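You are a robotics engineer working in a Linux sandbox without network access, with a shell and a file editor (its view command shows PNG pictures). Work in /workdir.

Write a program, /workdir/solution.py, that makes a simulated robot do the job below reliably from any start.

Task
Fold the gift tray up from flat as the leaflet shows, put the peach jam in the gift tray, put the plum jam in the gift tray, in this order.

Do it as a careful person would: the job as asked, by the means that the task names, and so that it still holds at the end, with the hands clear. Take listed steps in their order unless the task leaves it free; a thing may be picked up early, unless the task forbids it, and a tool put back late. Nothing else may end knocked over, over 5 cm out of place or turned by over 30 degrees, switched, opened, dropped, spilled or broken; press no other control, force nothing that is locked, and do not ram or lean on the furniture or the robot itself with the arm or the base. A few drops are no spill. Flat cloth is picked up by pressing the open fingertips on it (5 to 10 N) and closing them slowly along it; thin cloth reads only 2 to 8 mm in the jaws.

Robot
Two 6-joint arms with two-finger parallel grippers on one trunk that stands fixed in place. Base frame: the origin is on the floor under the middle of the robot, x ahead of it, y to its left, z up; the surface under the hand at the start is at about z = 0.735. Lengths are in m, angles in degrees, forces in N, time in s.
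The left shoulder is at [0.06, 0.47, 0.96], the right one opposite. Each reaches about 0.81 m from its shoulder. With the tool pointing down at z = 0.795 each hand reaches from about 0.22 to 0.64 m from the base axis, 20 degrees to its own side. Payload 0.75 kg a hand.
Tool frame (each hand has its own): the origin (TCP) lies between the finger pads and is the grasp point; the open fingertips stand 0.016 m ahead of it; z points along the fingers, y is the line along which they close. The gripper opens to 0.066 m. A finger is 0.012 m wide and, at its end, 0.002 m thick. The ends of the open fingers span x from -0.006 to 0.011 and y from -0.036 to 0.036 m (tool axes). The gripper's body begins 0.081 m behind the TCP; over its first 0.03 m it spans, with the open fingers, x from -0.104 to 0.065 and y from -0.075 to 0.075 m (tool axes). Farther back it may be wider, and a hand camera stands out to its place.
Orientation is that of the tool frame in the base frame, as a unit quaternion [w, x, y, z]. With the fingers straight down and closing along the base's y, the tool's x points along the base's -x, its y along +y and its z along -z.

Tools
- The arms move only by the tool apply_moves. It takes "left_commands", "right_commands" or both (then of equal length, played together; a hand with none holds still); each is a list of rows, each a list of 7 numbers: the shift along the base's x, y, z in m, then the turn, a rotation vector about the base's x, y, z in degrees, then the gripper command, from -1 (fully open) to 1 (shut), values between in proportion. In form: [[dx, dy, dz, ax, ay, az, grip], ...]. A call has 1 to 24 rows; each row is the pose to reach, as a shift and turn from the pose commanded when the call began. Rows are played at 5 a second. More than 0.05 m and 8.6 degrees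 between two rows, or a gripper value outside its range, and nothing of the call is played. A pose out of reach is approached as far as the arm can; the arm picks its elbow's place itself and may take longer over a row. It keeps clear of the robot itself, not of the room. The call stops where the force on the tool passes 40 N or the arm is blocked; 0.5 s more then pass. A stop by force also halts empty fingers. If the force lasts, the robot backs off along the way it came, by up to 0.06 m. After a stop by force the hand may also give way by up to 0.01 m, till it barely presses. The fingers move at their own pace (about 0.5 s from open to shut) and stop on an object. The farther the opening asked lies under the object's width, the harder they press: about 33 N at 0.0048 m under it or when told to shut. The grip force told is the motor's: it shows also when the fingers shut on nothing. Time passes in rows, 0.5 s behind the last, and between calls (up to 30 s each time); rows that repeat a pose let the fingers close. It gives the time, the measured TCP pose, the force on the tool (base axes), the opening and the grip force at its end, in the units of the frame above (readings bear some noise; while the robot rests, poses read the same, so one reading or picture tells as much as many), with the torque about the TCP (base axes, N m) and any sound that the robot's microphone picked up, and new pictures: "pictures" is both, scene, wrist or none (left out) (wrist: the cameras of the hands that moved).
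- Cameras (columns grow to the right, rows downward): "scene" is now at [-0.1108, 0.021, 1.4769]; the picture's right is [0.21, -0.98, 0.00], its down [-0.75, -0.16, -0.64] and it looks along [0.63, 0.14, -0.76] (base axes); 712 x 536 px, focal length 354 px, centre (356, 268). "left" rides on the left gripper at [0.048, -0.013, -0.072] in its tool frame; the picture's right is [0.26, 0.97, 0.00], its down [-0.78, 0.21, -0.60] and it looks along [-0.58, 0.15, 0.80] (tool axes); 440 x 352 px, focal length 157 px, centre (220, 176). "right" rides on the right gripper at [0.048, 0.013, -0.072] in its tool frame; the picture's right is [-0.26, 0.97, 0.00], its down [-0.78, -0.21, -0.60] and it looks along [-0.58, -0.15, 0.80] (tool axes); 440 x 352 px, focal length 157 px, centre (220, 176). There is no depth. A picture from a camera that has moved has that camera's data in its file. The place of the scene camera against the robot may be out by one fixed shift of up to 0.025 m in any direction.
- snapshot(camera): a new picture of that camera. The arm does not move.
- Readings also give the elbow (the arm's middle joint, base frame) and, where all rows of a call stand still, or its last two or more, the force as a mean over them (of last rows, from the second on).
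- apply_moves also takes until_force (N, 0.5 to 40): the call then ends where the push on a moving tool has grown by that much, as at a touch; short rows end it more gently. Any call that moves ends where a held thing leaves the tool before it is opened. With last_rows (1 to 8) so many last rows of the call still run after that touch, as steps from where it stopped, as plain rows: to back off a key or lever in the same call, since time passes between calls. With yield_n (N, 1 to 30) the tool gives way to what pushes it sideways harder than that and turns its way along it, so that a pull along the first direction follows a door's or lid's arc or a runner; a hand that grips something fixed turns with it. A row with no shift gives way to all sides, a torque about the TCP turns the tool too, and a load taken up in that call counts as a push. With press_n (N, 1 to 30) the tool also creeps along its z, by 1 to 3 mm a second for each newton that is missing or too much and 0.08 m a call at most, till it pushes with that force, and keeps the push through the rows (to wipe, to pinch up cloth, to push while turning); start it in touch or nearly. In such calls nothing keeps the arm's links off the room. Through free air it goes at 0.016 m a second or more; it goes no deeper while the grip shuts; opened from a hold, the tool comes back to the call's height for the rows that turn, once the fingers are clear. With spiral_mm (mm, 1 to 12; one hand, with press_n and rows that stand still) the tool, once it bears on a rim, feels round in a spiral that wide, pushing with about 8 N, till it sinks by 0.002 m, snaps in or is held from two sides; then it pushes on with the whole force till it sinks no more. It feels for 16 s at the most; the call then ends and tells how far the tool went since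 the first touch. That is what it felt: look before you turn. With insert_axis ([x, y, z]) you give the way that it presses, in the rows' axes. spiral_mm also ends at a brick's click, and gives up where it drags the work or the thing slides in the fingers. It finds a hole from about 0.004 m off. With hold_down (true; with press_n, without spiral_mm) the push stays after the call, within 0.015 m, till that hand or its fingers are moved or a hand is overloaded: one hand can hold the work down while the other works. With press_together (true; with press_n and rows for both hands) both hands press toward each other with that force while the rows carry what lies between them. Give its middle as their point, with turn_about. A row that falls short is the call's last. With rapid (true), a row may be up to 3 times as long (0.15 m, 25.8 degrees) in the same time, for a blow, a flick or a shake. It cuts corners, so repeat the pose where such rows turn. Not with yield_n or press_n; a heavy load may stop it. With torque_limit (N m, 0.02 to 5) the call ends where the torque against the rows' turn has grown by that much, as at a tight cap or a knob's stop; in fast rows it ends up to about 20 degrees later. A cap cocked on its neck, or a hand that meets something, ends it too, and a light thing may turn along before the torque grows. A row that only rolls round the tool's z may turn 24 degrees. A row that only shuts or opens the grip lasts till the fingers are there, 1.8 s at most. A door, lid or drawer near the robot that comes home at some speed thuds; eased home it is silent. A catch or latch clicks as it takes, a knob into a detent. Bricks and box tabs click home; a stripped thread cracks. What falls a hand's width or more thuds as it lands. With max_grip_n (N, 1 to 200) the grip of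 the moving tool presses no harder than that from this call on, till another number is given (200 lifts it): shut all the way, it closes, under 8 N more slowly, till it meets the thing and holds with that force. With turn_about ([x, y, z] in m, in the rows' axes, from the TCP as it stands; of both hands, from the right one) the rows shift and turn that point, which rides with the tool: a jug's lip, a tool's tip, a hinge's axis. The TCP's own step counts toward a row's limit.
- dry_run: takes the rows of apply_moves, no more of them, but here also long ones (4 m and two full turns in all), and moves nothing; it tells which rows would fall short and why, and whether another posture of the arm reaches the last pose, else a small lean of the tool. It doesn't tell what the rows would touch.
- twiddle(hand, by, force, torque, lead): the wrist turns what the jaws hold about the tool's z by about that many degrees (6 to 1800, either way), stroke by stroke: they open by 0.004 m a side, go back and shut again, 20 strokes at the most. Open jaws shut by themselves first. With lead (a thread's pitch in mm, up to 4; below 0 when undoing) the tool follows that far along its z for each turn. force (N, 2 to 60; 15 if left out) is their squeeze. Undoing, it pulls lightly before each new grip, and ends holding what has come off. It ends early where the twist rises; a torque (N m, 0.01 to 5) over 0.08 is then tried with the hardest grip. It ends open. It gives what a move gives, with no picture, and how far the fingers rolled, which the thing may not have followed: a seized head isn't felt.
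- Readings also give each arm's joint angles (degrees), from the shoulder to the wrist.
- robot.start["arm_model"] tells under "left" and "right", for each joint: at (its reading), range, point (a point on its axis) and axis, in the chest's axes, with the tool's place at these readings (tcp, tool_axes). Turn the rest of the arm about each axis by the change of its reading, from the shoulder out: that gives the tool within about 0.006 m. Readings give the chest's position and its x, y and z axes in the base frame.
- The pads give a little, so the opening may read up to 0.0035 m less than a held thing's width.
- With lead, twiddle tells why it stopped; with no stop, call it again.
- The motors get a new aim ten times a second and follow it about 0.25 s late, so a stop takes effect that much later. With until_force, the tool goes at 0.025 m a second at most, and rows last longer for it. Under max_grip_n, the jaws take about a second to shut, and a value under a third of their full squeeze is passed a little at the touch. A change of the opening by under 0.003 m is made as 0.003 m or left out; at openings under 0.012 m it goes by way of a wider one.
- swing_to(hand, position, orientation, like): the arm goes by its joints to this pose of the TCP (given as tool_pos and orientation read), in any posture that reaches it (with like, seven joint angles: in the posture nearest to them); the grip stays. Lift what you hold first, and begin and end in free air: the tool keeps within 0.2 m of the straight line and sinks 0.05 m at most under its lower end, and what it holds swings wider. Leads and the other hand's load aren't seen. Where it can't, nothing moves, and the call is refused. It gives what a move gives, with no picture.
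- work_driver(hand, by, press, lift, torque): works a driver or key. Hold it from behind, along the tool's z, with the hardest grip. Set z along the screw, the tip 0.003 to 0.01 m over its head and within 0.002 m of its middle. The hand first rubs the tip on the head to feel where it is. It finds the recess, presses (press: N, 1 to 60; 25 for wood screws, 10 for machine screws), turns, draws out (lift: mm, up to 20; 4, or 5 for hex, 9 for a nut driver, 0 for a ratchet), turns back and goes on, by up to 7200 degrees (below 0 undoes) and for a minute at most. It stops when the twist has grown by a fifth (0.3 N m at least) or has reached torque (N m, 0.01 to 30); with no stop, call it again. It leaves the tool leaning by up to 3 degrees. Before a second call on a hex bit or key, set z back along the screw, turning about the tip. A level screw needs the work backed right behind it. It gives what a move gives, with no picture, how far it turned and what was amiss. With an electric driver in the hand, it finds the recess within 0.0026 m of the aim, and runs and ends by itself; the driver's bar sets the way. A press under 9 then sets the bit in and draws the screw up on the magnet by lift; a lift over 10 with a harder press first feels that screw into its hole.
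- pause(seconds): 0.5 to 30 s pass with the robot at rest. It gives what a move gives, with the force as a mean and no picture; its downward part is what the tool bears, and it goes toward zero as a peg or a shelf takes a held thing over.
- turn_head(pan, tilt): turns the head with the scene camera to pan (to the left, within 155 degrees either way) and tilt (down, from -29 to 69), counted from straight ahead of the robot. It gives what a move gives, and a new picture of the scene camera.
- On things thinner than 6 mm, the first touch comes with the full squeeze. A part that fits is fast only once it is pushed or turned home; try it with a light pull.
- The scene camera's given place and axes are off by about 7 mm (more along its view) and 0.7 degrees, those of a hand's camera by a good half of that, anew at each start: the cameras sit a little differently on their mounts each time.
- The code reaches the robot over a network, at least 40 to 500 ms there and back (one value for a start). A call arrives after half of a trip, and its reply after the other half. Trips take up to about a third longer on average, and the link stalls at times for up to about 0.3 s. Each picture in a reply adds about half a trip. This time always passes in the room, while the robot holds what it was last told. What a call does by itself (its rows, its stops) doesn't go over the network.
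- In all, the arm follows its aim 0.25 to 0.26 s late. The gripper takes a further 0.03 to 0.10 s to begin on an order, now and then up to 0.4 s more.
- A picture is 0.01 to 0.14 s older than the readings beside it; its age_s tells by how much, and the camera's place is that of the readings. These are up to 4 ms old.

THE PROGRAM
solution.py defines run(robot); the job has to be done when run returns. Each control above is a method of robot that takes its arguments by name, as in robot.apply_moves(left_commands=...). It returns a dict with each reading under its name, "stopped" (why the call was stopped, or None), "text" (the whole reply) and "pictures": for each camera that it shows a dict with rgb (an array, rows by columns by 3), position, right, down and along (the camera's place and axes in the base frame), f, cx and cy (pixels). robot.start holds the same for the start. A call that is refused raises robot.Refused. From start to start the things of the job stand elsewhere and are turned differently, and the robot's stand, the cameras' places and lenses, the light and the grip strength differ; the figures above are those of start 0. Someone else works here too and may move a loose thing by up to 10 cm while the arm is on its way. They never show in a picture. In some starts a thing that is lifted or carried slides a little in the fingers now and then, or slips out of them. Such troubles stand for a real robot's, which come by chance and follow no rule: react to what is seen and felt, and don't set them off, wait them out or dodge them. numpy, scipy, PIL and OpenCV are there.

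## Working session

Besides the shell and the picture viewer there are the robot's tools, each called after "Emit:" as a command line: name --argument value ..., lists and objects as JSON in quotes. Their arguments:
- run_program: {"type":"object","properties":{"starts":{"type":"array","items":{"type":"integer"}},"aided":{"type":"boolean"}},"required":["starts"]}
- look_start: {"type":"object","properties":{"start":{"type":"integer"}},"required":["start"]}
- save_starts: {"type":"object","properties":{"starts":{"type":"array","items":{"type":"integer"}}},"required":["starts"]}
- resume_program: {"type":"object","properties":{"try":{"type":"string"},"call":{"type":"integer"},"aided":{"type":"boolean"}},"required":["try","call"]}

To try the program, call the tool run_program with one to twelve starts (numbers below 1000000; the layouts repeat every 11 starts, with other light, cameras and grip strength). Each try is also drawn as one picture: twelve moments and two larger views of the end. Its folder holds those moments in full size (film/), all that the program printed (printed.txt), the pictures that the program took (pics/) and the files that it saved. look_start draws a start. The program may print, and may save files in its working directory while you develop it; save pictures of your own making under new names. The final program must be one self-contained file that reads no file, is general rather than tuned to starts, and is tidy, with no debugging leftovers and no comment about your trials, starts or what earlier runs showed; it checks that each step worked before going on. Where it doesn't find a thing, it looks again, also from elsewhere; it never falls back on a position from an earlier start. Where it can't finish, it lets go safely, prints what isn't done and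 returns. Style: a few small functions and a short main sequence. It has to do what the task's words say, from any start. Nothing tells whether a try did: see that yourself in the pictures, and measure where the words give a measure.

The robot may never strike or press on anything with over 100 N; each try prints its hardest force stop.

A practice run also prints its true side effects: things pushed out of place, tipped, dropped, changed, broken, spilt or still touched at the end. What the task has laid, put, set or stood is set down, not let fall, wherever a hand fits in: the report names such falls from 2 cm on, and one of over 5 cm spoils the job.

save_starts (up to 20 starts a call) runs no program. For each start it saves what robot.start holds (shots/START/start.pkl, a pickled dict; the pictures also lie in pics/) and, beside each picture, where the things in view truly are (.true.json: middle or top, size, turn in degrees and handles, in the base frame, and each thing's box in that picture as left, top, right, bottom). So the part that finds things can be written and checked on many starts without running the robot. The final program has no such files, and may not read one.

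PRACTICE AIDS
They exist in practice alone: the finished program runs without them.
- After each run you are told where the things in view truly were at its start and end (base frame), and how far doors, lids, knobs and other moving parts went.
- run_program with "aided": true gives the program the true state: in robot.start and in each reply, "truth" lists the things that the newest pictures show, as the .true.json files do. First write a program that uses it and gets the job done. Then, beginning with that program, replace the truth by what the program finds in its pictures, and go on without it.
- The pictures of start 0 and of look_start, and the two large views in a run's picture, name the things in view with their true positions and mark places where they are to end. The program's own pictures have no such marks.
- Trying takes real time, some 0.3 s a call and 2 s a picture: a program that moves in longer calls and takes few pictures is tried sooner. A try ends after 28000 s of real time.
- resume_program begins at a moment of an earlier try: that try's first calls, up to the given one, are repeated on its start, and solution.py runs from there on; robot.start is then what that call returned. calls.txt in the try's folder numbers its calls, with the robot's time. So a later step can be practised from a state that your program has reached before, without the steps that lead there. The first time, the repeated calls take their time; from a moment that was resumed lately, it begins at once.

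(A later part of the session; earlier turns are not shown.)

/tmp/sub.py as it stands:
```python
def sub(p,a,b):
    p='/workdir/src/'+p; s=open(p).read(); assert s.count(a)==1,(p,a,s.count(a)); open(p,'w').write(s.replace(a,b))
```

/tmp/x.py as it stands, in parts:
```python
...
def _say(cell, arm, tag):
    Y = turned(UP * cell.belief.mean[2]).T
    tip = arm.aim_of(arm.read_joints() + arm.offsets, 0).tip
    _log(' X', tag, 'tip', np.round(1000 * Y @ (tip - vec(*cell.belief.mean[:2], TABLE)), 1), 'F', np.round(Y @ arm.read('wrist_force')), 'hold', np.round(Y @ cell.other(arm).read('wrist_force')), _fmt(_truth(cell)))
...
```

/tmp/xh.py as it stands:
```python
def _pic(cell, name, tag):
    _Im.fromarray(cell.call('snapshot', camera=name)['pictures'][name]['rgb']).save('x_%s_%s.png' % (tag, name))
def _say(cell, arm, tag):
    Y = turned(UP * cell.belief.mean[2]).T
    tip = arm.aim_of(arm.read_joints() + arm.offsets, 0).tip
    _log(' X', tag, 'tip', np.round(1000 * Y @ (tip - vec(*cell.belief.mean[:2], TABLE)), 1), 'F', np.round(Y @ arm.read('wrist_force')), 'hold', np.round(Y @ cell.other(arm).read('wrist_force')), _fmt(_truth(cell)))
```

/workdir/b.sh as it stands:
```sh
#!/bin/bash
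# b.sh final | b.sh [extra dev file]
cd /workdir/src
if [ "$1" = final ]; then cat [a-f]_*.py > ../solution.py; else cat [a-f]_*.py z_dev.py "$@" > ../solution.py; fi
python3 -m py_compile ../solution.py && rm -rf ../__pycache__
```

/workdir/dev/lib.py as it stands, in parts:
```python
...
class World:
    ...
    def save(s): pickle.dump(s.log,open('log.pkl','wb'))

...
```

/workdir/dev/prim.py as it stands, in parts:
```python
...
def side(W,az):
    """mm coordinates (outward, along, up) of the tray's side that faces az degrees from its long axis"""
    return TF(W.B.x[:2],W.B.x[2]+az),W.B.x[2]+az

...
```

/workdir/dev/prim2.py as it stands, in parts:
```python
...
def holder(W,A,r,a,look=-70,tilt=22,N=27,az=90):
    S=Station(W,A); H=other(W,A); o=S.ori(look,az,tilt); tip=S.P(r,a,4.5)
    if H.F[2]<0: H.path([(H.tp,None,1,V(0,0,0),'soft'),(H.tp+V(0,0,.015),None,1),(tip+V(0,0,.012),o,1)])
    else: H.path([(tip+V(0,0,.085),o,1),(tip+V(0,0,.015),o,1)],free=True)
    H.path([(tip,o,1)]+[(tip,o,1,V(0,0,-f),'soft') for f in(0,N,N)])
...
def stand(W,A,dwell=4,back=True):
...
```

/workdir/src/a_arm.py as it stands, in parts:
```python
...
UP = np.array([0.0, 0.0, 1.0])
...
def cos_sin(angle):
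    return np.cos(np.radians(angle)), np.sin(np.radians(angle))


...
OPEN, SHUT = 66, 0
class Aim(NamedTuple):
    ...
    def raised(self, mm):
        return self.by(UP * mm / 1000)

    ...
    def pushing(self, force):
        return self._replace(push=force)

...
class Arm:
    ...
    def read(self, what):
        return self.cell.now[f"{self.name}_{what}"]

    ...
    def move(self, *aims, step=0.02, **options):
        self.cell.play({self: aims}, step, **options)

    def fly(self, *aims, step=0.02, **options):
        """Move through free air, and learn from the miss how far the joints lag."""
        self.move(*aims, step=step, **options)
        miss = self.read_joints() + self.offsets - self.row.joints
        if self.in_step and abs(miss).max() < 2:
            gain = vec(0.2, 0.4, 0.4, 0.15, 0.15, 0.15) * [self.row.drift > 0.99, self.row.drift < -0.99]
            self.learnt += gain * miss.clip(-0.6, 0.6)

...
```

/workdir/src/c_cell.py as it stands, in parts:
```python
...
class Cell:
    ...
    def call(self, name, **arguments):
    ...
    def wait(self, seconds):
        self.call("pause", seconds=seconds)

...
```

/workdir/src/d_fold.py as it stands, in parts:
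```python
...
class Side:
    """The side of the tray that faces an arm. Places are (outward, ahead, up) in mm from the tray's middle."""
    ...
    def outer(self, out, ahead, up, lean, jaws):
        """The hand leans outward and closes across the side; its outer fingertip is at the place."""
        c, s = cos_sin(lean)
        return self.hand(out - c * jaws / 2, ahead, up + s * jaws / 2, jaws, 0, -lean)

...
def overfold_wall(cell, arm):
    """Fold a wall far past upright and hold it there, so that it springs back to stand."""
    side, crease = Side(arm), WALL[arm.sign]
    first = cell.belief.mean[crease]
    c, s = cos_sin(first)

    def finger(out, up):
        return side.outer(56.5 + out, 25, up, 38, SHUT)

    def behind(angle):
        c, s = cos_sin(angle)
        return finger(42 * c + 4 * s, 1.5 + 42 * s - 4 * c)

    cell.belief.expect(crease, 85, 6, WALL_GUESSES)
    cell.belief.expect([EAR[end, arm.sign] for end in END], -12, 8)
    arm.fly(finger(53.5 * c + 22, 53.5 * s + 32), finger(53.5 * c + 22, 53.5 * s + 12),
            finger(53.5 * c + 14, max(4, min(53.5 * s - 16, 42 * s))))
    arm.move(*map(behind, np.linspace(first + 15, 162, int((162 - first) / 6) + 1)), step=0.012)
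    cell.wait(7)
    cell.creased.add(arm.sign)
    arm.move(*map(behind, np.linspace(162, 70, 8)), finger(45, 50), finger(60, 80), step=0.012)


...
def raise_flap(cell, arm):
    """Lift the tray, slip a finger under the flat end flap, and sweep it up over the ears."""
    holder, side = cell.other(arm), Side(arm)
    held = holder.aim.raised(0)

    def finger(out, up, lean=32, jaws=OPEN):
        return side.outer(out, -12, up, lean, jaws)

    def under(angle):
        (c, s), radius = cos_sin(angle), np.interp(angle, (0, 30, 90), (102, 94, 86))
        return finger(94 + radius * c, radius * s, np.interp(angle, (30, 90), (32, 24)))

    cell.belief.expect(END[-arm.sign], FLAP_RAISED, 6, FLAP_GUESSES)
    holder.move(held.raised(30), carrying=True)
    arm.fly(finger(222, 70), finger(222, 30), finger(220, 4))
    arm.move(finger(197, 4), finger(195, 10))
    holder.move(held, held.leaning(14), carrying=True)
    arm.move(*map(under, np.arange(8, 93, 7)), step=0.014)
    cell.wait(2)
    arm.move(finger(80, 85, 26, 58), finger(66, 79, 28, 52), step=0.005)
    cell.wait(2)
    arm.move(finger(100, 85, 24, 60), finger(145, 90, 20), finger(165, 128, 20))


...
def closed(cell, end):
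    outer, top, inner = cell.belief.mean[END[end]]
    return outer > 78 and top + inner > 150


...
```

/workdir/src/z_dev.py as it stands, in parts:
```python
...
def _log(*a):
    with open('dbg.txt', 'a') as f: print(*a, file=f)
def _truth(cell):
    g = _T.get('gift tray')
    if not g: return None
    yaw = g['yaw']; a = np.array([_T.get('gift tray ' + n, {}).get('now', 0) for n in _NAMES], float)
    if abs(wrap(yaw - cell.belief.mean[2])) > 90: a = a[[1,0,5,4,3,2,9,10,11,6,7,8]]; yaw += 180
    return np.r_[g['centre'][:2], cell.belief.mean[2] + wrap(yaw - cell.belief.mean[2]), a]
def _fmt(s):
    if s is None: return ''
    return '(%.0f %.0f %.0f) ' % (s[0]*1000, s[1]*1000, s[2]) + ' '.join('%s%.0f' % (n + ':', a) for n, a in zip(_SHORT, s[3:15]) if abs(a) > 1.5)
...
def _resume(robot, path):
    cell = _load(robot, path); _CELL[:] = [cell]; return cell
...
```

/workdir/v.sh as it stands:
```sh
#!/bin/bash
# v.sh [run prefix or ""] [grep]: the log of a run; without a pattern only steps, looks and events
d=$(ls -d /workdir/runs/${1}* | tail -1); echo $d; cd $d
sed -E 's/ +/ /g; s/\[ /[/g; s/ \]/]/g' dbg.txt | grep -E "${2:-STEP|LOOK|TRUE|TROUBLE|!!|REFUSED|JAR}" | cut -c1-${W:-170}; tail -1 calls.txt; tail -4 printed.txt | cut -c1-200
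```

Emit:
resume_program --try "082_start107" --call 113 --aided true

```text
start 107: the program ran to its end; ended at 249 s after 18 calls; force stops 1, the hardest at 40 N; side effects: gift tray front is still touched; picture: runs/084_start107/film.png
truly, at the start (base frame, m): gift tray middle [0.451, -0.083, 0.736], turned 97.0 degrees; peach jam middle [0.389, 0.352, 0.782], turned -138.0 degrees; gift tray inside top [0.447, -0.084, 0.738], turned 97.0 degrees; plum jam middle [0.451, 0.261, 0.782], turned -158.0 degrees; gift tray back wall middle [0.369, -0.094, 0.736], turned to -0.0 degrees (shut 90.0, open 0.0); gift tray right back ear middle [0.355, 0.02, 0.736], turned to -0.0 degrees (shut 90.0, open 0.0); small jam board middle [0.42, 0.306, 0.741], turned -146.0 degrees; gift tray right inner wall middle [0.428, 0.095, 0.736], turned to -0.0 degrees (shut 90.0, open 0.0); gift tray right wall top middle [0.432, 0.066, 0.736], turned to -0.0 degrees (shut 90.0, open 0.0); gift tray left back ear middle [0.385, -0.207, 0.736], turned to 0.0 degrees (shut 90.0, open 0.0); gift tray right outer wall middle [0.436, 0.036, 0.736], turned to 0.0 degrees (shut 90.0, open 0.0); gift tray left outer wall middle [0.467, -0.202, 0.736], turned to 0.0 degrees (shut 90.0, open 0.0); gift tray right front ear middle [0.517, 0.041, 0.736], turned to -0.0 degrees (shut 90.0, open 0.0); gift tray left wall top middle [0.47, -0.232, 0.736], turned to -0.0 degrees (shut 90.0, open 0.0); gift tray front wall middle [0.534, -0.072, 0.736], turned to -0.0 degrees (shut 90.0, open 0.0); gift tray left inner wall middle [0.474, -0.261, 0.736], turned to -0.0 degrees (shut 90.0, open 0.0)
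truly, at the end (base frame, m): gift tray middle [0.408, -0.1, 0.736], turned 176.0 degrees; peach jam middle [0.389, 0.352, 0.782], turned -138.0 degrees; gift tray inside top [0.408, -0.104, 0.738], turned 176.0 degrees; plum jam middle [0.451, 0.261, 0.782], turned -158.0 degrees; gift tray front wall middle [0.411, -0.063, 0.754], turned to 138.6 degrees (shut 90.0, open 0.0); gift tray back wall middle [0.403, -0.162, 0.762], turned to 76.3 degrees (shut 90.0, open 0.0); gift tray left front ear middle [0.525, -0.069, 0.755], turned to -6.4 degrees (shut 90.0, open 0.0); gift tray left outer wall middle [0.528, -0.109, 0.737], turned to 0.1 degrees (shut 90.0, open 0.0); gift tray right outer wall middle [0.288, -0.091, 0.737], turned to 0.7 degrees (shut 90.0, open 0.0); gift tray right front ear middle [0.297, -0.052, 0.755], turned to -6.4 degrees (shut 90.0, open 0.0); gift tray right back ear middle [0.289, -0.159, 0.76], turned to -13.7 degrees (shut 90.0, open 0.0); gift tray left wall top middle [0.558, -0.111, 0.737], turned to 0.1 degrees (shut 90.0, open 0.0); gift tray left back ear middle [0.517, -0.176, 0.76], turned to -13.7 degrees (shut 90.0, open 0.0); gift tray right wall top middle [0.259, -0.088, 0.737], turned to -0.1 degrees (shut 90.0, open 0.0); gift tray left inner wall middle [0.587, -0.113, 0.737], turned to 0.0 degrees (shut 90.0, open 0.0); gift tray right inner wall middle [0.229, -0.086, 0.738], turned to -0.1 degrees (shut 90.0, open 0.0)
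truly, parts that move: gift tray back wall turns from 90 (shut) to 0 (open) degrees: -0 at the start, -0 to 147.4 on the way, 76.3 at the end; gift tray right back ear turns from 90 (shut) to 0 (open) degrees: -0 at the start, -30.3 to 0.1 on the way, -13.7 at the end; gift tray right inner wall turns from 90 (shut) to 0 (open) degrees: -0 at the start, -0.1 to 0.1 on the way, -0.1 at the end; gift tray right wall top turns from 90 (shut) to 0 (open) degrees: -0 at the start, -0.1 to 0.1 on the way, -0.1 at the end; gift tray left back ear turns from 90 (shut) to 0 (open) degrees: 0 at the start, -30.3 to 0 on the way, -13.7 at the end; gift tray right outer wall turns from 90 (shut) to 0 (open) degrees: 0 at the start, 0 to 0.9 on the way, 0.7 at the end; gift tray left outer wall turns from 90 (shut) to 0 (open) degrees: 0 at the start, 0 to 0.5 on the way, 0.1 at the end; gift tray right front ear turns from 90 (shut) to 0 (open) degrees: -0 at the start, -12.7 to 0.4 on the way, -6.4 at the end
```

```bash
cd /workdir; ./v.sh 084 " X " | cut -c1-100 | paste - - | sed 's/w-:.*X holder/H/' ; cd runs/084_start107; python3 - <<'EOF'
from PIL import Image
a=Image.open('x_a_right.png').resize((660,528)); b=Image.open('x_a_scene.png').crop((310,210,510,370)).resize((660,528),Image.BICUBIC); d=Image.open('x_a_left.png').resize((660,528))
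c=Image.new('RGB',(1980,528)); c.paste(d,(0,0)); c.paste(b,(660,0)); c.paste(a,(1320,0)); c.resize((1650,440)).save('/tmp/v/a.png')
EOF
```

```text
/workdir/runs/084_start107	 X 78 tip [30.5 74. 42.9] F [-12. 16. 6.] hold [1. -3. 15.] (407 -95 -3) w+:67 w-:76 e+-:-14 e--:-14
 X 90 tip [31.1 66.7 40.5] F [-12. 15. 4.] hold [0. -3. 16.] (407 -95 -3) w+:74 H [1.9 -1.9 -1.1]
 X 96 tip [31.3 62.6 39.9] F [-12. 17. 5.] hold [2. -2. 15.] (407 -95 -3) w+:80 H [1.9 -1.9 -1.1]
 X 102 tip [31.6 57.6 40.3] F [-12. 17. 4.] hold [1. -2. 14.] (407 -95 -3) w+:87 H [1.9 -1.9 -1.1]
 X 108 tip [31.3 52.6 40.4] F [-12. 14. 4.] hold [1. -2. 14.] (407 -95 -3) w+:94 H [1.9 -1.9 -1.1]
 X 114 tip [31.8 49.5 39.] F [-13. 16. 4.] hold [1. -3. 14.] (407 -95 -3) w+:99 H [1.9 -1.9 -1.1]
 X 120 tip [32.2 45.1 37.9] F [-12. 15. 3.] hold [1. -2. 14.] (407 -95 -3) w+:106 H [1.9 -1.9 -1.1]
 X 126 tip [31.2 41.9 36.1] F [-12. 15. 5.] hold [1. -2. 14.] (407 -95 -3) w+:112 H [1.9 -1.9 -1.1]
 X 132 tip [31.4 36.6 34.] F [-11. 14. 5.] hold [1. -2. 15.] (407 -95 -3) w+:120 H [1.9 -1.9 -1.1]
 X 138 tip [31.3 33.4 32.1] F [-13. 15. 5.] hold [1. -2. 14.] (407 -95 -3) w+:126 H [1.9 -1.9 -1.1]
 X 144 tip [31.2 30.4 29.9] F [-12. 15. 5.] hold [1. -1. 14.] (407 -95 -3) w+:132 H [1.9 -1.9 -1.1]
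 X 150 tip [31.2 28.2 28.] F [-14. 19. 7.] hold [1. -3. 13.] (407 -95 -3) w+:136 H [1.9 -2. -1.1]
 X 156 tip [31.9 25.2 26.1] F [-13. 19. 10.] hold [1. -2. 13.] (407 -96 -4) w+:140 H [2.1 -2.4 -1.]
 X stopped in row 2 (right hand): the force on the tool passed its limit at 40 N (the readings are f	 X w tip [32.9 22.2 26.9] F [3. -2. 2.] hold [2. 0. 2.] (408 -100 -4) w+:139 w-:76 e++:-6 e+-:-14 e-
131 248.4 s pause	
```

View /tmp/v/a.png

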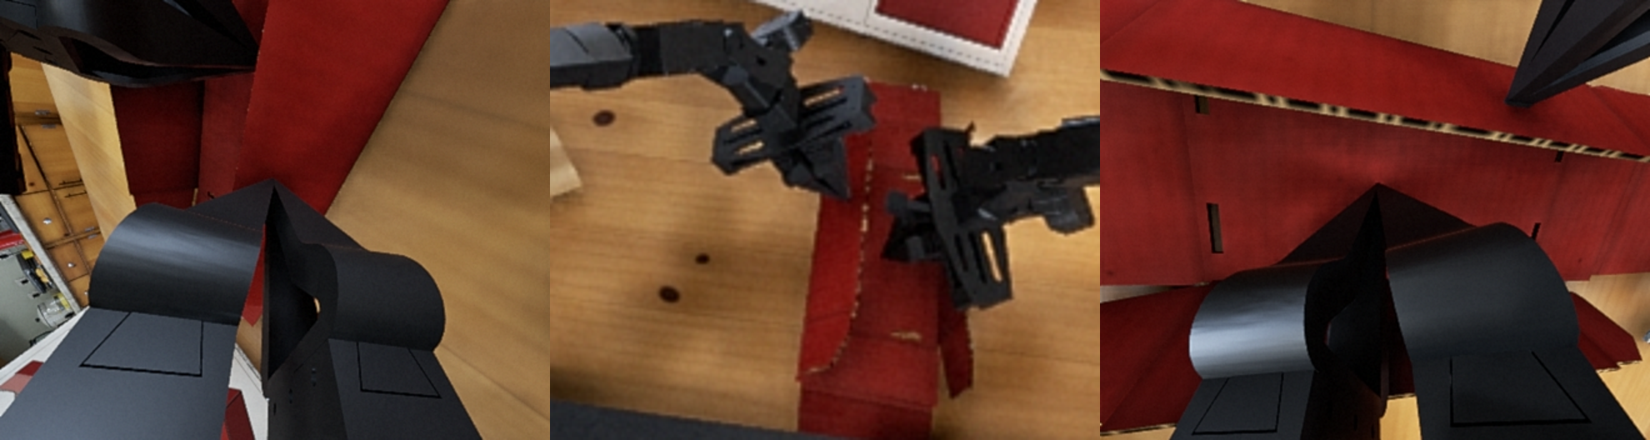

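```bash
cd /workdir; cp /tmp/xh.py /tmp/x.py; cat >> /tmp/x.py <<'EOF'
def run(robot):
    cell = _resume(robot, '/workdir/runs/082_start107/state113.pkl')
    arm = cell.left; side = Side(arm)
    def finger(out, up): return side.outer(56.5 + out, 25, up, 38, SHUT)
    def behind(angle):
        c, s = cos_sin(angle)
        return finger(42 * c + 4 * s, 1.5 + 42 * s - 4 * c)
    def back(top):
        arm.move(*map(behind, np.linspace(top, 70, 8)), step=0.012); cell.wait(3); _say(cell, arm, 'rest'); _log(' X', cell.call('snapshot', camera='scene') and _fmt(_truth(cell)))
    arm.move(*map(behind, np.linspace(42, 146, 18)), step=0.012); _say(cell, arm, 146)
    cell.wait(7); _say(cell, arm, 'w7'); back(146)
    arm.move(*map(behind, np.linspace(76, 146, 12)), step=0.012); _say(cell, arm, 146)
    cell.wait(25); _say(cell, arm, 'w25'); back(146)
    for f in 6, 10, 14:
        arm.move(*map(behind, np.linspace(76, 146, 12)), *[behind(146).pushing(-f * UP)] * 2, step=0.012); _say(cell, arm, 'push%d' % f)
        cell.wait(7); _say(cell, arm, 'w7'); back(146)
EOF
./b.sh /tmp/x.py
```

```text
(no output)
```

Emit:
resume_program --try "082_start107" --call 113 --aided true

```text
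start 107: the program ran to its end; ended at 331 s after 25 calls; force stops 0; side effects: gift tray is still touched; picture: runs/085_start107/film.png
truly, at the start (base frame, m): gift tray middle [0.451, -0.083, 0.736], turned 97.0 degrees; peach jam middle [0.389, 0.352, 0.782], turned -138.0 degrees; gift tray inside top [0.447, -0.084, 0.738], turned 97.0 degrees; plum jam middle [0.451, 0.261, 0.782], turned -158.0 degrees; gift tray back wall middle [0.369, -0.094, 0.736], turned to -0.0 degrees (shut 90.0, open 0.0); gift tray right back ear middle [0.355, 0.02, 0.736], turned to -0.0 degrees (shut 90.0, open 0.0); small jam board middle [0.42, 0.306, 0.741], turned -146.0 degrees; gift tray right inner wall middle [0.428, 0.095, 0.736], turned to -0.0 degrees (shut 90.0, open 0.0); gift tray right wall top middle [0.432, 0.066, 0.736], turned to -0.0 degrees (shut 90.0, open 0.0); gift tray left back ear middle [0.385, -0.207, 0.736], turned to 0.0 degrees (shut 90.0, open 0.0); gift tray right outer wall middle [0.436, 0.036, 0.736], turned to 0.0 degrees (shut 90.0, open 0.0); gift tray left outer wall middle [0.467, -0.202, 0.736], turned to 0.0 degrees (shut 90.0, open 0.0); gift tray right front ear middle [0.517, 0.041, 0.736], turned to -0.0 degrees (shut 90.0, open 0.0); gift tray left wall top middle [0.47, -0.232, 0.736], turned to -0.0 degrees (shut 90.0, open 0.0); gift tray front wall middle [0.534, -0.072, 0.736], turned to -0.0 degrees (shut 90.0, open 0.0); gift tray left inner wall middle [0.474, -0.261, 0.736], turned to -0.0 degrees (shut 90.0, open 0.0)
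truly, at the end (base frame, m): gift tray middle [0.407, -0.095, 0.736], turned 176.0 degrees; peach jam middle [0.389, 0.352, 0.782], turned -138.0 degrees; gift tray inside top [0.406, -0.099, 0.738], turned 176.0 degrees; plum jam middle [0.451, 0.261, 0.782], turned -158.0 degrees; gift tray back wall middle [0.403, -0.157, 0.762], turned to 76.3 degrees (shut 90.0, open 0.0); gift tray front wall middle [0.41, -0.035, 0.763], turned to 83.6 degrees (shut 90.0, open 0.0); gift tray left front ear middle [0.525, -0.043, 0.762], turned to -0.5 degrees (shut 90.0, open 0.0); gift tray right outer wall middle [0.287, -0.087, 0.737], turned to 0.1 degrees (shut 90.0, open 0.0); gift tray right back ear middle [0.289, -0.156, 0.76], turned to -13.6 degrees (shut 90.0, open 0.0); gift tray right front ear middle [0.296, -0.028, 0.762], turned to -0.5 degrees (shut 90.0, open 0.0); gift tray left outer wall middle [0.526, -0.102, 0.737], turned to 0.0 degrees (shut 90.0, open 0.0); gift tray right wall top middle [0.257, -0.085, 0.737], turned to -0.1 degrees (shut 90.0, open 0.0); gift tray left back ear middle [0.516, -0.17, 0.76], turned to -13.6 degrees (shut 90.0, open 0.0); gift tray left wall top middle [0.556, -0.104, 0.737], turned to 0.1 degrees (shut 90.0, open 0.0); gift tray right inner wall middle [0.228, -0.083, 0.737], turned to -0.0 degrees (shut 90.0, open 0.0); gift tray left inner wall middle [0.585, -0.106, 0.737], turned to 0.0 degrees (shut 90.0, open 0.0)
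truly, parts that move: gift tray back wall turns from 90 (shut) to 0 (open) degrees: -0 at the start, -0 to 76.3 on the way, 76.3 at the end; gift tray right back ear turns from 90 (shut) to 0 (open) degrees: -0 at the start, -13.7 to -0 on the way, -13.6 at the end; gift tray right inner wall turns from 90 (shut) to 0 (open) degrees: -0 at the start, -0 to -0 on the way, -0 at the end; gift tray right wall top turns from 90 (shut) to 0 (open) degrees: -0 at the start, -0.1 to -0 on the way, -0.1 at the end; gift tray left back ear turns from 90 (shut) to 0 (open) degrees: 0 at the start, -13.7 to 0 on the way, -13.6 at the end; gift tray right outer wall turns from 90 (shut) to 0 (open) degrees: 0 at the start, 0 to 0.5 on the way, 0.1 at the end; gift tray left outer wall turns from 90 (shut) to 0 (open) degrees: 0 at the start, 0 to 0.4 on the way, 0 at the end; gift tray right front ear turns from 90 (shut) to 0 (open) degrees: -0 at the start, -12.1 to 0.3 on the way, -0.5 at the end
```

```bash
cd /workdir; ./v.sh 085 " X [^(]" | cut -c1-110
```

```text
/workdir/runs/085_start107
 X 146 tip [31. 29.7 29.9] F [-11. 16. 6.] hold [1. -2. 14.] (407 -95 -3) w+:133 w-:76 e+-:-14 e--:-14
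 X w7 tip [30.9 28.7 29.1] F [-6. 11. 6.] hold [2. -3. 14.] (407 -95 -3) w+:135 w-:76 e+-:-14 e--:-14
 X rest tip [27. 75.1 43.] F [8. -6. -5.] hold [1. -2. 13.] (407 -95 -3) w+:79 w-:76 e+-:-14 e--:-14
 X 146 tip [28.8 28. 28.8] F [-15. 17. 7.] hold [2. -2. 13.] (407 -95 -3) w+:136 w-:76 e++:-2 e+-:-14 e-+:-2 e
 X w25 tip [28.9 27. 28.] F [-4. 7. 6.] hold [1. -3. 14.] (407 -95 -4) w+:138 w-:76 e++:-6 e+-:-14 e-+:-6 e--:
 X rest tip [27.2 74.4 43.5] F [10. -8. -4.] hold [1. -3. 13.] (407 -95 -4) w+:82 w-:76 e+-:-14 e--:-14
 X push6 tip [28.4 26. 30.4] F [-8. 9. 10.] hold [0. -2. 13.] (407 -95 -4) w+:136 w-:76 e++:-3 e+-:-14 e-+:-3 
 X w7 tip [28.4 25.7 29.9] F [-5. 7. 9.] hold [0. -2. 15.] (407 -95 -4) w+:137 w-:76 e++:-5 e+-:-14 e-+:-5 e--
 X rest tip [25.6 74.4 42.] F [11. -9. -5.] hold [1. -2. 14.] (407 -95 -4) w+:82 w-:76 e+-:-14 e--:-14
 X push10 tip [27.7 26.6 29.] F [-5. 7. 11.] hold [1. -2. 13.] (407 -95 -4) w+:138 w-:76 e++:-5 e+-:-14 e-+:-5
 X w7 tip [27.6 26.4 28.5] F [-3. 4. 11.] hold [1. -1. 14.] (407 -95 -4) w+:138 w-:76 e++:-7 e+-:-14 e-+:-7 e-
 X rest tip [25. 74.3 43.3] F [10. -9. -6.] hold [1. -3. 14.] (407 -95 -4) w+:82 w-:76 e+-:-14 e--:-14
 X push14 tip [28.3 26.6 27.3] F [-5. 6. 13.] hold [1. -1. 12.] (407 -95 -4) w+:140 w-:76 e++:-10 e+-:-14 e-+:
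 X w7 tip [28.2 26.5 26.7] F [-2. 3. 13.] hold [0. -3. 14.] (407 -95 -4) w+:140 w-:76 e++:-12 e+-:-14 e-+:-12 
 X rest tip [27.3 76.4 44.6] F [12. -10. -6.] hold [0. -1. 13.] (407 -95 -4) w+:84 w-:76 e+-:-14 e--:-14
138 330.7 s snapshot
```

```bash
cd /workdir; cat > /tmp/ed.py <<'EOF'
exec(open('/tmp/sub.py').read())
sub('d_fold.py','''    """Fold a wall far past upright and hold it there, so that it springs back to stand."""''','''    """Fold a wall far past upright and press it down there, so that it springs back to stand."""''')
sub('d_fold.py','''    arm.move(*map(behind, np.linspace(first + 15, 162, int((162 - first) / 6) + 1)), step=0.012)
    cell.wait(7)
    cell.creased.add(arm.sign)
    arm.move(*map(behind, np.linspace(162, 70, 8)), finger(45, 50), finger(60, 80), step=0.012)
''','''    arm.move(*map(behind, np.linspace(first + 15, 140, int((140 - first) / 6))), behind(146).pushing(-17 * UP), step=0.012)
    cell.wait(5)
    cell.creased.add(arm.sign)
    arm.move(*map(behind, np.linspace(146, 70, 8)), finger(45, 50), finger(60, 80), step=0.012)
''')
sub('d_fold.py','''    holder.move(held.raised(30), carrying=True)
    arm.fly(finger(222, 70), finger(222, 30), finger(220, 4))
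    arm.move(finger(197, 4), finger(195, 10))
''','''    holder.move(held.raised(30 if closed(cell, arm.sign) else 40), carrying=True)
    arm.fly(finger(222, 70), finger(222, 30), finger(220, 11))
    arm.move(finger(195, 11))
''')
EOF
python3 /tmp/ed.py && ./b.sh
```

```text
(no output)
```

Emit:
run_program --starts '[101,102,105,107]' --aided true

```text
start 101: the program ran to its end; ended at 900 s after 488 calls; force stops 4, the hardest at 40 N; side effects: none; picture: runs/086_start101/film.png
truly, at the start (base frame, m): gift tray middle [0.418, -0.121, 0.736], turned 35.0 degrees; peach jam middle [0.396, 0.23, 0.782], turned -37.0 degrees; gift tray inside top [0.416, -0.118, 0.738], turned 35.0 degrees; plum jam middle [0.475, 0.308, 0.782], turned -57.0 degrees; small jam board middle [0.436, 0.269, 0.741], turned -45.0 degrees; gift tray back wall middle [0.37, -0.053, 0.736], turned to -0.0 degrees (shut 90.0, open 0.0); gift tray left back ear middle [0.278, -0.12, 0.736], turned to 0.0 degrees (shut 90.0, open 0.0); gift tray left outer wall middle [0.32, -0.19, 0.736], turned to 0.0 degrees (shut 90.0, open 0.0); gift tray left wall top middle [0.296, -0.207, 0.736], turned to -0.0 degrees (shut 90.0, open 0.0); gift tray right back ear middle [0.465, 0.012, 0.736], turned to -0.0 degrees (shut 90.0, open 0.0); gift tray left inner wall middle [0.272, -0.224, 0.736], turned to -0.0 degrees (shut 90.0, open 0.0); gift tray front wall middle [0.466, -0.189, 0.736], turned to -0.0 degrees (shut 90.0, open 0.0); gift tray left front ear middle [0.372, -0.254, 0.736], turned to -0.0 degrees (shut 90.0, open 0.0); gift tray right outer wall middle [0.516, -0.051, 0.736], turned to 0.0 degrees (shut 90.0, open 0.0); gift tray right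 wall top middle [0.541, -0.034, 0.736], turned to -0.0 degrees (shut 90.0, open 0.0); gift tray right front ear middle [0.559, -0.121, 0.736], turned to -0.0 degrees (shut 90.0, open 0.0)
truly, at the end (base frame, m): gift tray middle [0.336, -0.039, 0.736], turned -87.0 degrees; peach jam middle [0.334, -0.068, 0.773], turned -64.0 degrees; gift tray inside top [0.34, -0.039, 0.738], turned -87.0 degrees; plum jam middle [0.333, 0.006, 0.773], turned -96.0 degrees; small jam board middle [0.436, 0.269, 0.741], turned -45.0 degrees; gift tray right wall top middle [0.342, -0.129, 0.79], turned to 82.7 degrees (shut 90.0, open 0.0); gift tray right outer wall middle [0.342, -0.133, 0.763], turned to 89.5 degrees (shut 90.0, open 0.0); gift tray right inner wall middle [0.341, -0.125, 0.764], turned to 96.5 degrees (shut 90.0, open 0.0); gift tray right front ear middle [0.31, -0.131, 0.762], turned to 89.5 degrees (shut 90.0, open 0.0); gift tray left wall top middle [0.331, 0.051, 0.79], turned to 86.8 degrees (shut 90.0, open 0.0); gift tray left outer wall middle [0.33, 0.054, 0.763], turned to 89.5 degrees (shut 90.0, open 0.0); gift tray left inner wall middle [0.331, 0.047, 0.764], turned to 92.4 degrees (shut 90.0, open 0.0)
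truly, parts that move: gift tray back wall turns from 90 (shut) to 0 (open) degrees: -0 at the start, -0 to 140.3 on the way, 89.4 at the end; gift tray left back ear turns from 90 (shut) to 0 (open) degrees: 0 at the start, -11.7 to 141.6 on the way, 89.5 at the end; gift tray left outer wall turns from 90 (shut) to 0 (open) degrees: 0 at the start, 0 to 90.9 on the way, 89.5 at the end; gift tray left wall top turns from 90 (shut) to 0 (open) degrees: -0 at the start, -0 to 87 on the way, 86.8 at the end; gift tray right back ear turns from 90 (shut) to 0 (open) degrees: -0 at the start, -11.7 to 139.9 on the way, 89.5 at the end; gift tray left inner wall turns from 90 (shut) to 0 (open) degrees: -0 at the start, -0 to 123.8 on the way, 92.4 at the end; gift tray front wall turns from 90 (shut) to 0 (open) degrees: -0 at the start, -0 to 143.2 on the way, 90.2 at the end; gift tray left front ear turns from 90 (shut) to 0 (open) degrees: -0 at the start, -19 to 137.4 on the way, 89.5 at the end
Beginning anew: stopped in row 4 (left hand): the force on the tool passed its limit at 40 N (the readings are from after the stop); the commanded pose is now the measured one
Beginning anew: stopped in row 13 (left hand): the force on the tool passed its limit at 40 N (the readings are from after the stop); the commanded pose is now the measured one
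Beginning anew: stopped in row 13 (left hand): the force on the tool passed its limit at 40 N (the readings are from after the stop); the commanded pose is now the measured one
Beginning anew: stopped in row 12 (left hand): the arm was blocked; the commanded pose is now the measured one
Beginning anew: stopped in row 15 (left hand): the force on the tool passed its limit at 40 N (the readings are from after the stop); the commanded pose is now the measured one
All done.

start 102: the program crashed; ended at 1266 s after 751 calls; force stops 5, the hardest at 40 N; side effects: gift tray front is still touched; picture: runs/086_start102/film.png
truly, at the start (base frame, m): gift tray middle [0.482, -0.06, 0.736], turned -79.0 degrees; peach jam middle [0.546, 0.294, 0.782], turned 128.0 degrees; gift tray inside top [0.486, -0.059, 0.738], turned -79.0 degrees; plum jam middle [0.451, 0.239, 0.782], turned 108.0 degrees; small jam board middle [0.499, 0.266, 0.741], turned 120.0 degrees; gift tray left inner wall middle [0.448, 0.116, 0.736], turned to -0.0 degrees (shut 90.0, open 0.0); gift tray left wall top middle [0.453, 0.087, 0.736], turned to -0.0 degrees (shut 90.0, open 0.0); gift tray left outer wall middle [0.459, 0.058, 0.736], turned to 0.0 degrees (shut 90.0, open 0.0); gift tray left front ear middle [0.38, 0.037, 0.736], turned to -0.0 degrees (shut 90.0, open 0.0); gift tray left back ear middle [0.54, 0.068, 0.736], turned to 0.0 degrees (shut 90.0, open 0.0); gift tray front wall middle [0.401, -0.076, 0.736], turned to -0.0 degrees (shut 90.0, open 0.0)
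truly, at the end (base frame, m): gift tray middle [0.338, -0.05, 0.737], turned -90.0 degrees; peach jam middle [0.546, 0.294, 0.782], turned 128.0 degrees; gift tray inside top [0.342, -0.05, 0.738], turned -90.0 degrees; plum jam middle [0.451, 0.239, 0.782], turned 108.0 degrees; gift tray front wall middle [0.282, -0.05, 0.763], turned to 90.1 degrees (shut 90.0, open 0.0); gift tray right front ear middle [0.306, -0.146, 0.762], turned to 75.4 degrees (shut 90.0, open 0.0); gift tray left wall top middle [0.338, 0.079, 0.78], turned to 15.2 degrees (shut 90.0, open 0.0); gift tray left inner wall middle [0.338, 0.061, 0.8], turned to 73.9 degrees (shut 90.0, open 0.0); gift tray right outer wall middle [0.338, -0.17, 0.737], turned to 0.4 degrees (shut 90.0, open 0.0); gift tray right back ear middle [0.375, -0.145, 0.765], turned to 79.2 degrees (shut 90.0, open 0.0); gift tray back wall middle [0.399, -0.05, 0.763], turned to 81.0 degrees (shut 90.0, open 0.0); gift tray left outer wall middle [0.338, 0.06, 0.757], turned to 49.3 degrees (shut 90.0, open 0.0); gift tray right wall top middle [0.338, -0.2, 0.737], turned to 0.3 degrees (shut 90.0, open 0.0); gift tray left front ear middle [0.306, 0.041, 0.762], turned to 86.5 degrees (shut 90.0, open 0.0); gift tray right inner wall middle [0.338, -0.229, 0.737], turned to 0.1 degrees (shut 90.0, open 0.0); small jam board middle [0.499, 0.266, 0.741], turned 120.0 degrees
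truly, parts that move: gift tray left inner wall turns from 90 (shut) to 0 (open) degrees: -0 at the start, -0 to 127.8 on the way, 73.9 at the end; gift tray left wall top turns from 90 (shut) to 0 (open) degrees: -0 at the start, -1.2 to 80.3 on the way, 15.2 at the end; gift tray left outer wall turns from 90 (shut) to 0 (open) degrees: 0 at the start, 0 to 91.6 on the way, 49.3 at the end; gift tray left front ear turns from 90 (shut) to 0 (open) degrees: -0 at the start, -21.9 to 137.6 on the way, 86.5 at the end; gift tray left back ear turns from 90 (shut) to 0 (open) degrees: 0 at the start, -9.3 to 137.2 on the way, 79.5 at the end; gift tray front wall turns from 90 (shut) to 0 (open) degrees: -0 at the start, -0 to 144.2 on the way, 90.1 at the end; gift tray right inner wall turns from 90 (shut) to 0 (open) degrees: -0 at the start, -0 to 0.1 on the way, 0.1 at the end; gift tray right front ear turns from 90 (shut) to 0 (open) degrees: -0 at the start, -21.9 to 134.1 on the way, 75.4 at the end
e is now the measured one
Beginning anew: stopped in row 14 (left hand): the force on the tool passed its limit at 40 N (the readings are from after the stop); the commanded pose is now the measured one
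Beginning anew: stopped in row 15 (left hand): the force on the tool passed its limit at 40 N (the readings are from after the stop); the commanded pose is now the measured one
Beginning anew: stopped in row 14 (left hand): the force on the tool passed its limit at 40 N (the readings are from after the stop); the commanded pose is now the measured one
Beginning anew: stopped in row 5 (left hand): the force on the tool passed its limit at 40 N (the readings are from after the stop); the commanded pose is now the measured one
Beginning anew: stopped in row 7 (left hand): the arm was blocked; the commanded pose is now the measured one
Traceback (most recent call last):
  File "solution.py", line 1284, in run
    while job and attempt(cell, *job[0][1:]):
                  ~~~~~~~^^^^^^^^^^^^^^^^^^^
  File "solution.py", line 1268, in attempt
    task(cell, *arguments)
    ~~~~^^^^^^^^^^^^^^^^^^
  File "solution.py", line 1370, in wrapped
    try: return f(*a, **k)
                ~^^^^^^^^^
  File "solution.py", line 1108, in fold_tray
    step[0](cell, *step[1:])
    ~~~~~~~^^^^^^^^^^^^^^^^^
  File "solution.py", line 1370, in wrapped
    try: return f(*a, **k)
                ~^^^^^^^^^
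  File "solution.py", line 1056, in fold_end
    slide_tray(cell, holder, ROLL_Y)
    ~~~~~~~~~~^^^^^^^^^^^^^^^^^^^^^^
  File "solution.py", line 987, in slide_tray
    holder.move(holder.aim.leaning(0), holder.aim.leaning(14))
    ~~~~~~~~~~~^^^^^^^^^^^^^^^^^^^^^^^^^^^^^^^^^^^^^^^^^^^^^^^
  File "solution.py", line 227, in move
    self.cell.play({self: aims}, step, **options)
    ~~~~~~~~~~~~~~^^^^^^^^^^^^^^^^^^^^^^^^^^^^^^^
  File "solution.py", line 1336, in _play
    try: _play0(cell, aims, *a, **k)
         ~~~~~~^^^^^^^^^^^^^^^^^^^^^
  File "solution.py", line 650, in play
    reply = self.call("apply_moves", **{f"{arm.name}_commands": arm.commands(rows[arm][:24]) for arm in rows}, **options)
  File "solution.py", line 1328, in _call
    if _N[0] > 750: raise RuntimeError('call cap')
                    ^^^^^^^^^^^^^^^^^^^^^^^^^^^^^^
RuntimeError: call cap

start 105: the program ran to its end; ended at 587 s after 276 calls; force stops 0; side effects: none; picture: runs/086_start105/film.png
truly, at the start (base frame, m): gift tray middle [0.468, -0.049, 0.736], turned 126.0 degrees; peach jam middle [0.601, 0.229, 0.782], turned 91.0 degrees; gift tray inside top [0.465, -0.052, 0.738], turned 126.0 degrees; plum jam middle [0.492, 0.242, 0.782], turned 71.0 degrees; gift tray back wall middle [0.401, -0.099, 0.736], turned to -0.0 degrees (shut 90.0, open 0.0); gift tray right back ear middle [0.334, -0.006, 0.736], turned to -0.0 degrees (shut 90.0, open 0.0); gift tray left back ear middle [0.47, -0.19, 0.736], turned to 0.0 degrees (shut 90.0, open 0.0); gift tray right outer wall middle [0.397, 0.047, 0.736], turned to 0.0 degrees (shut 90.0, open 0.0); gift tray right wall top middle [0.379, 0.071, 0.736], turned to -0.0 degrees (shut 90.0, open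 0.0); gift tray left outer wall middle [0.539, -0.146, 0.736], turned to 0.0 degrees (shut 90.0, open 0.0); gift tray right inner wall middle [0.362, 0.095, 0.736], turned to -0.0 degrees (shut 90.0, open 0.0); gift tray left wall top middle [0.557, -0.17, 0.736], turned to -0.0 degrees (shut 90.0, open 0.0); gift tray front wall middle [0.535, 0.0, 0.736], turned to -0.0 degrees (shut 90.0, open 0.0); gift tray right front ear middle [0.466, 0.091, 0.736], turned to -0.0 degrees (shut 90.0, open 0.0); gift tray left inner wall middle [0.574, -0.194, 0.736], turned to -0.0 degrees (shut 90.0, open 0.0); gift tray left front ear middle [0.602, -0.093, 0.736], turned to -0.0 degrees (shut 90.0, open 0.0)
truly, at the end (base frame, m): gift tray middle [0.342, -0.057, 0.736], turned 89.0 degrees; peach jam middle [0.338, -0.085, 0.773], turned 51.0 degrees; gift tray inside top [0.338, -0.057, 0.738], turned 89.0 degrees; plum jam middle [0.337, -0.01, 0.773], turned 38.0 degrees; gift tray left wall top middle [0.34, -0.147, 0.789], turned to 90.4 degrees (shut 90.0, open 0.0); small jam board middle [0.546, 0.236, 0.741], turned 83.0 degrees; gift tray left outer wall middle [0.34, -0.15, 0.763], turned to 89.5 degrees (shut 90.0, open 0.0); gift tray left inner wall middle [0.34, -0.143, 0.763], turned to 88.9 degrees (shut 90.0, open 0.0); gift tray left back ear middle [0.308, -0.146, 0.762], turned to 89.5 degrees (shut 90.0, open 0.0); gift tray right wall top middle [0.345, 0.033, 0.79], turned to 81.5 degrees (shut 90.0, open 0.0); gift tray front wall middle [0.399, -0.058, 0.763], turned to 89.4 degrees (shut 90.0, open 0.0); gift tray back wall middle [0.286, -0.055, 0.763], turned to 89.8 degrees (shut 90.0, open 0.0); gift tray right outer wall middle [0.345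, 0.037, 0.763], turned to 89.5 degrees (shut 90.0, open 0.0)
truly, parts that move: gift tray back wall turns from 90 (shut) to 0 (open) degrees: -0 at the start, -0 to 144.3 on the way, 89.8 at the end; gift tray right back ear turns from 90 (shut) to 0 (open) degrees: -0 at the start, -22.2 to 140.5 on the way, 89.5 at the end; gift tray left back ear turns from 90 (shut) to 0 (open) degrees: 0 at the start, -22.2 to 136.2 on the way, 89.5 at the end; gift tray right outer wall turns from 90 (shut) to 0 (open) degrees: 0 at the start, 0 to 90.5 on the way, 89.5 at the end; gift tray right wall top turns from 90 (shut) to 0 (open) degrees: -0 at the start, -0.1 to 89.3 on the way, 81.5 at the end; gift tray left outer wall turns from 90 (shut) to 0 (open) degrees: 0 at the start, 0 to 90.5 on the way, 89.5 at the end; gift tray right inner wall turns from 90 (shut) to 0 (open) degrees: -0 at the start, -0 to 107.5 on the way, 97.6 at the end; gift tray left wall top turns from 90 (shut) to 0 (open) degrees: -0 at the start, -0 to 99 on the way, 90.4 at the end
All done.

start 107: the program ran to its end; ended at 1297 s after 671 calls; force stops 4, the hardest at 40 N; side effects: none; picture: runs/086_start107/film.png
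truly, at the start (base frame, m): gift tray middle [0.451, -0.083, 0.736], turned 97.0 degrees; peach jam middle [0.389, 0.352, 0.782], turned -138.0 degrees; gift tray inside top [0.447, -0.084, 0.738], turned 97.0 degrees; plum jam middle [0.451, 0.261, 0.782], turned -158.0 degrees; gift tray back wall middle [0.369, -0.094, 0.736], turned to -0.0 degrees (shut 90.0, open 0.0); gift tray right back ear middle [0.355, 0.02, 0.736], turned to -0.0 degrees (shut 90.0, open 0.0); small jam board middle [0.42, 0.306, 0.741], turned -146.0 degrees; gift tray right inner wall middle [0.428, 0.095, 0.736], turned to -0.0 degrees (shut 90.0, open 0.0); gift tray right wall top middle [0.432, 0.066, 0.736], turned to -0.0 degrees (shut 90.0, open 0.0); gift tray left back ear middle [0.385, -0.207, 0.736], turned to 0.0 degrees (shut 90.0, open 0.0); gift tray right outer wall middle [0.436, 0.036, 0.736], turned to 0.0 degrees (shut 90.0, open 0.0); gift tray left outer wall middle [0.467, -0.202, 0.736], turned to 0.0 degrees (shut 90.0, open 0.0); gift tray right front ear middle [0.517, 0.041, 0.736], turned to -0.0 degrees (shut 90.0, open 0.0); gift tray left wall top middle [0.47, -0.232, 0.736], turned to -0.0 degrees (shut 90.0, open 0.0); gift tray front wall middle [0.534, -0.072, 0.736], turned to -0.0 degrees (shut 90.0, open 0.0); gift tray left inner wall middle [0.474, -0.261, 0.736], turned to -0.0 degrees (shut 90.0, open 0.0)
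truly, at the end (base frame, m): gift tray middle [0.332, -0.043, 0.736], turned 95.0 degrees; peach jam middle [0.337, -0.087, 0.773], turned 176.0 degrees; gift tray inside top [0.328, -0.043, 0.738], turned 95.0 degrees; plum jam middle [0.324, -0.003, 0.773], turned 170.0 degrees; small jam board middle [0.42, 0.306, 0.741], turned -146.0 degrees; gift tray left wall top middle [0.34, -0.133, 0.79], turned to 81.2 degrees (shut 90.0, open 0.0); gift tray left outer wall middle [0.34, -0.136, 0.763], turned to 89.5 degrees (shut 90.0, open 0.0); gift tray left inner wall middle [0.34, -0.129, 0.764], turned to 97.9 degrees (shut 90.0, open 0.0); gift tray left back ear middle [0.308, -0.136, 0.762], turned to 89.5 degrees (shut 90.0, open 0.0); gift tray right wall top middle [0.323, 0.047, 0.789], turned to 89.1 degrees (shut 90.0, open 0.0); gift tray right outer wall middle [0.323, 0.05, 0.763], turned to 89.5 degrees (shut 90.0, open 0.0); gift tray back wall middle [0.275, -0.048, 0.763], turned to 89.8 degrees (shut 90.0, open 0.0); gift tray front wall middle [0.388, -0.038, 0.763], turned to 89.4 degrees (shut 90.0, open 0.0)
truly, parts that move: gift tray back wall turns from 90 (shut) to 0 (open) degrees: -0 at the start, -0 to 140.8 on the way, 89.8 at the end; gift tray right back ear turns from 90 (shut) to 0 (open) degrees: -0 at the start, -12.6 to 132.5 on the way, 89.5 at the end; gift tray right inner wall turns from 90 (shut) to 0 (open) degrees: -0 at the start, -0 to 122 on the way, 90.1 at the end; gift tray right wall top turns from 90 (shut) to 0 (open) degrees: -0 at the start, -0.4 to 91.7 on the way, 89.1 at the end; gift tray left back ear turns from 90 (shut) to 0 (open) degrees: 0 at the start, -12.6 to 136.7 on the way, 89.5 at the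 end; gift tray right outer wall turns from 90 (shut) to 0 (open) degrees: 0 at the start, 0 to 91.4 on the way, 89.5 at the end; gift tray left outer wall turns from 90 (shut) to 0 (open) degrees: 0 at the start, 0 to 90.5 on the way, 89.5 at the end; gift tray right front ear turns from 90 (shut) to 0 (open) degrees: -0 at the start, -10.9 to 139.6 on the way, 89.5 at the end
Beginning anew: stopped in row 11 (left hand): the arm was blocked; the commanded pose is now the measured one
Beginning anew: stopped in row 10 (left hand): the force on the tool passed its limit at 40 N (the readings are from after the stop); the commanded pose is now the measured one
Beginning anew: stopped in row 12 (left hand): the arm was blocked; the commanded pose is now the measured one
Beginning anew: stopped in row 6 (left hand): the force on the tool passed its limit at 40 N (the readings are from after the stop); the commanded pose is now the measured one
Beginning anew: stopped in row 9 (left hand): the force on the tool passed its limit at 40 N (the readings are from after the stop); the commanded pose is now the measured one
Beginning anew: stopped in row 12 (left hand): the arm was blocked; the commanded pose is now the measured one
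Beginning anew: stopped in row 14 (left hand): the force on the tool passed its limit at 40 N (the readings are from after the stop); the commanded pose is now the measured one
Beginning anew: stopped in row 5 (left hand): the held thing left the tool; the commanded pose is now the measured one
All done.
```

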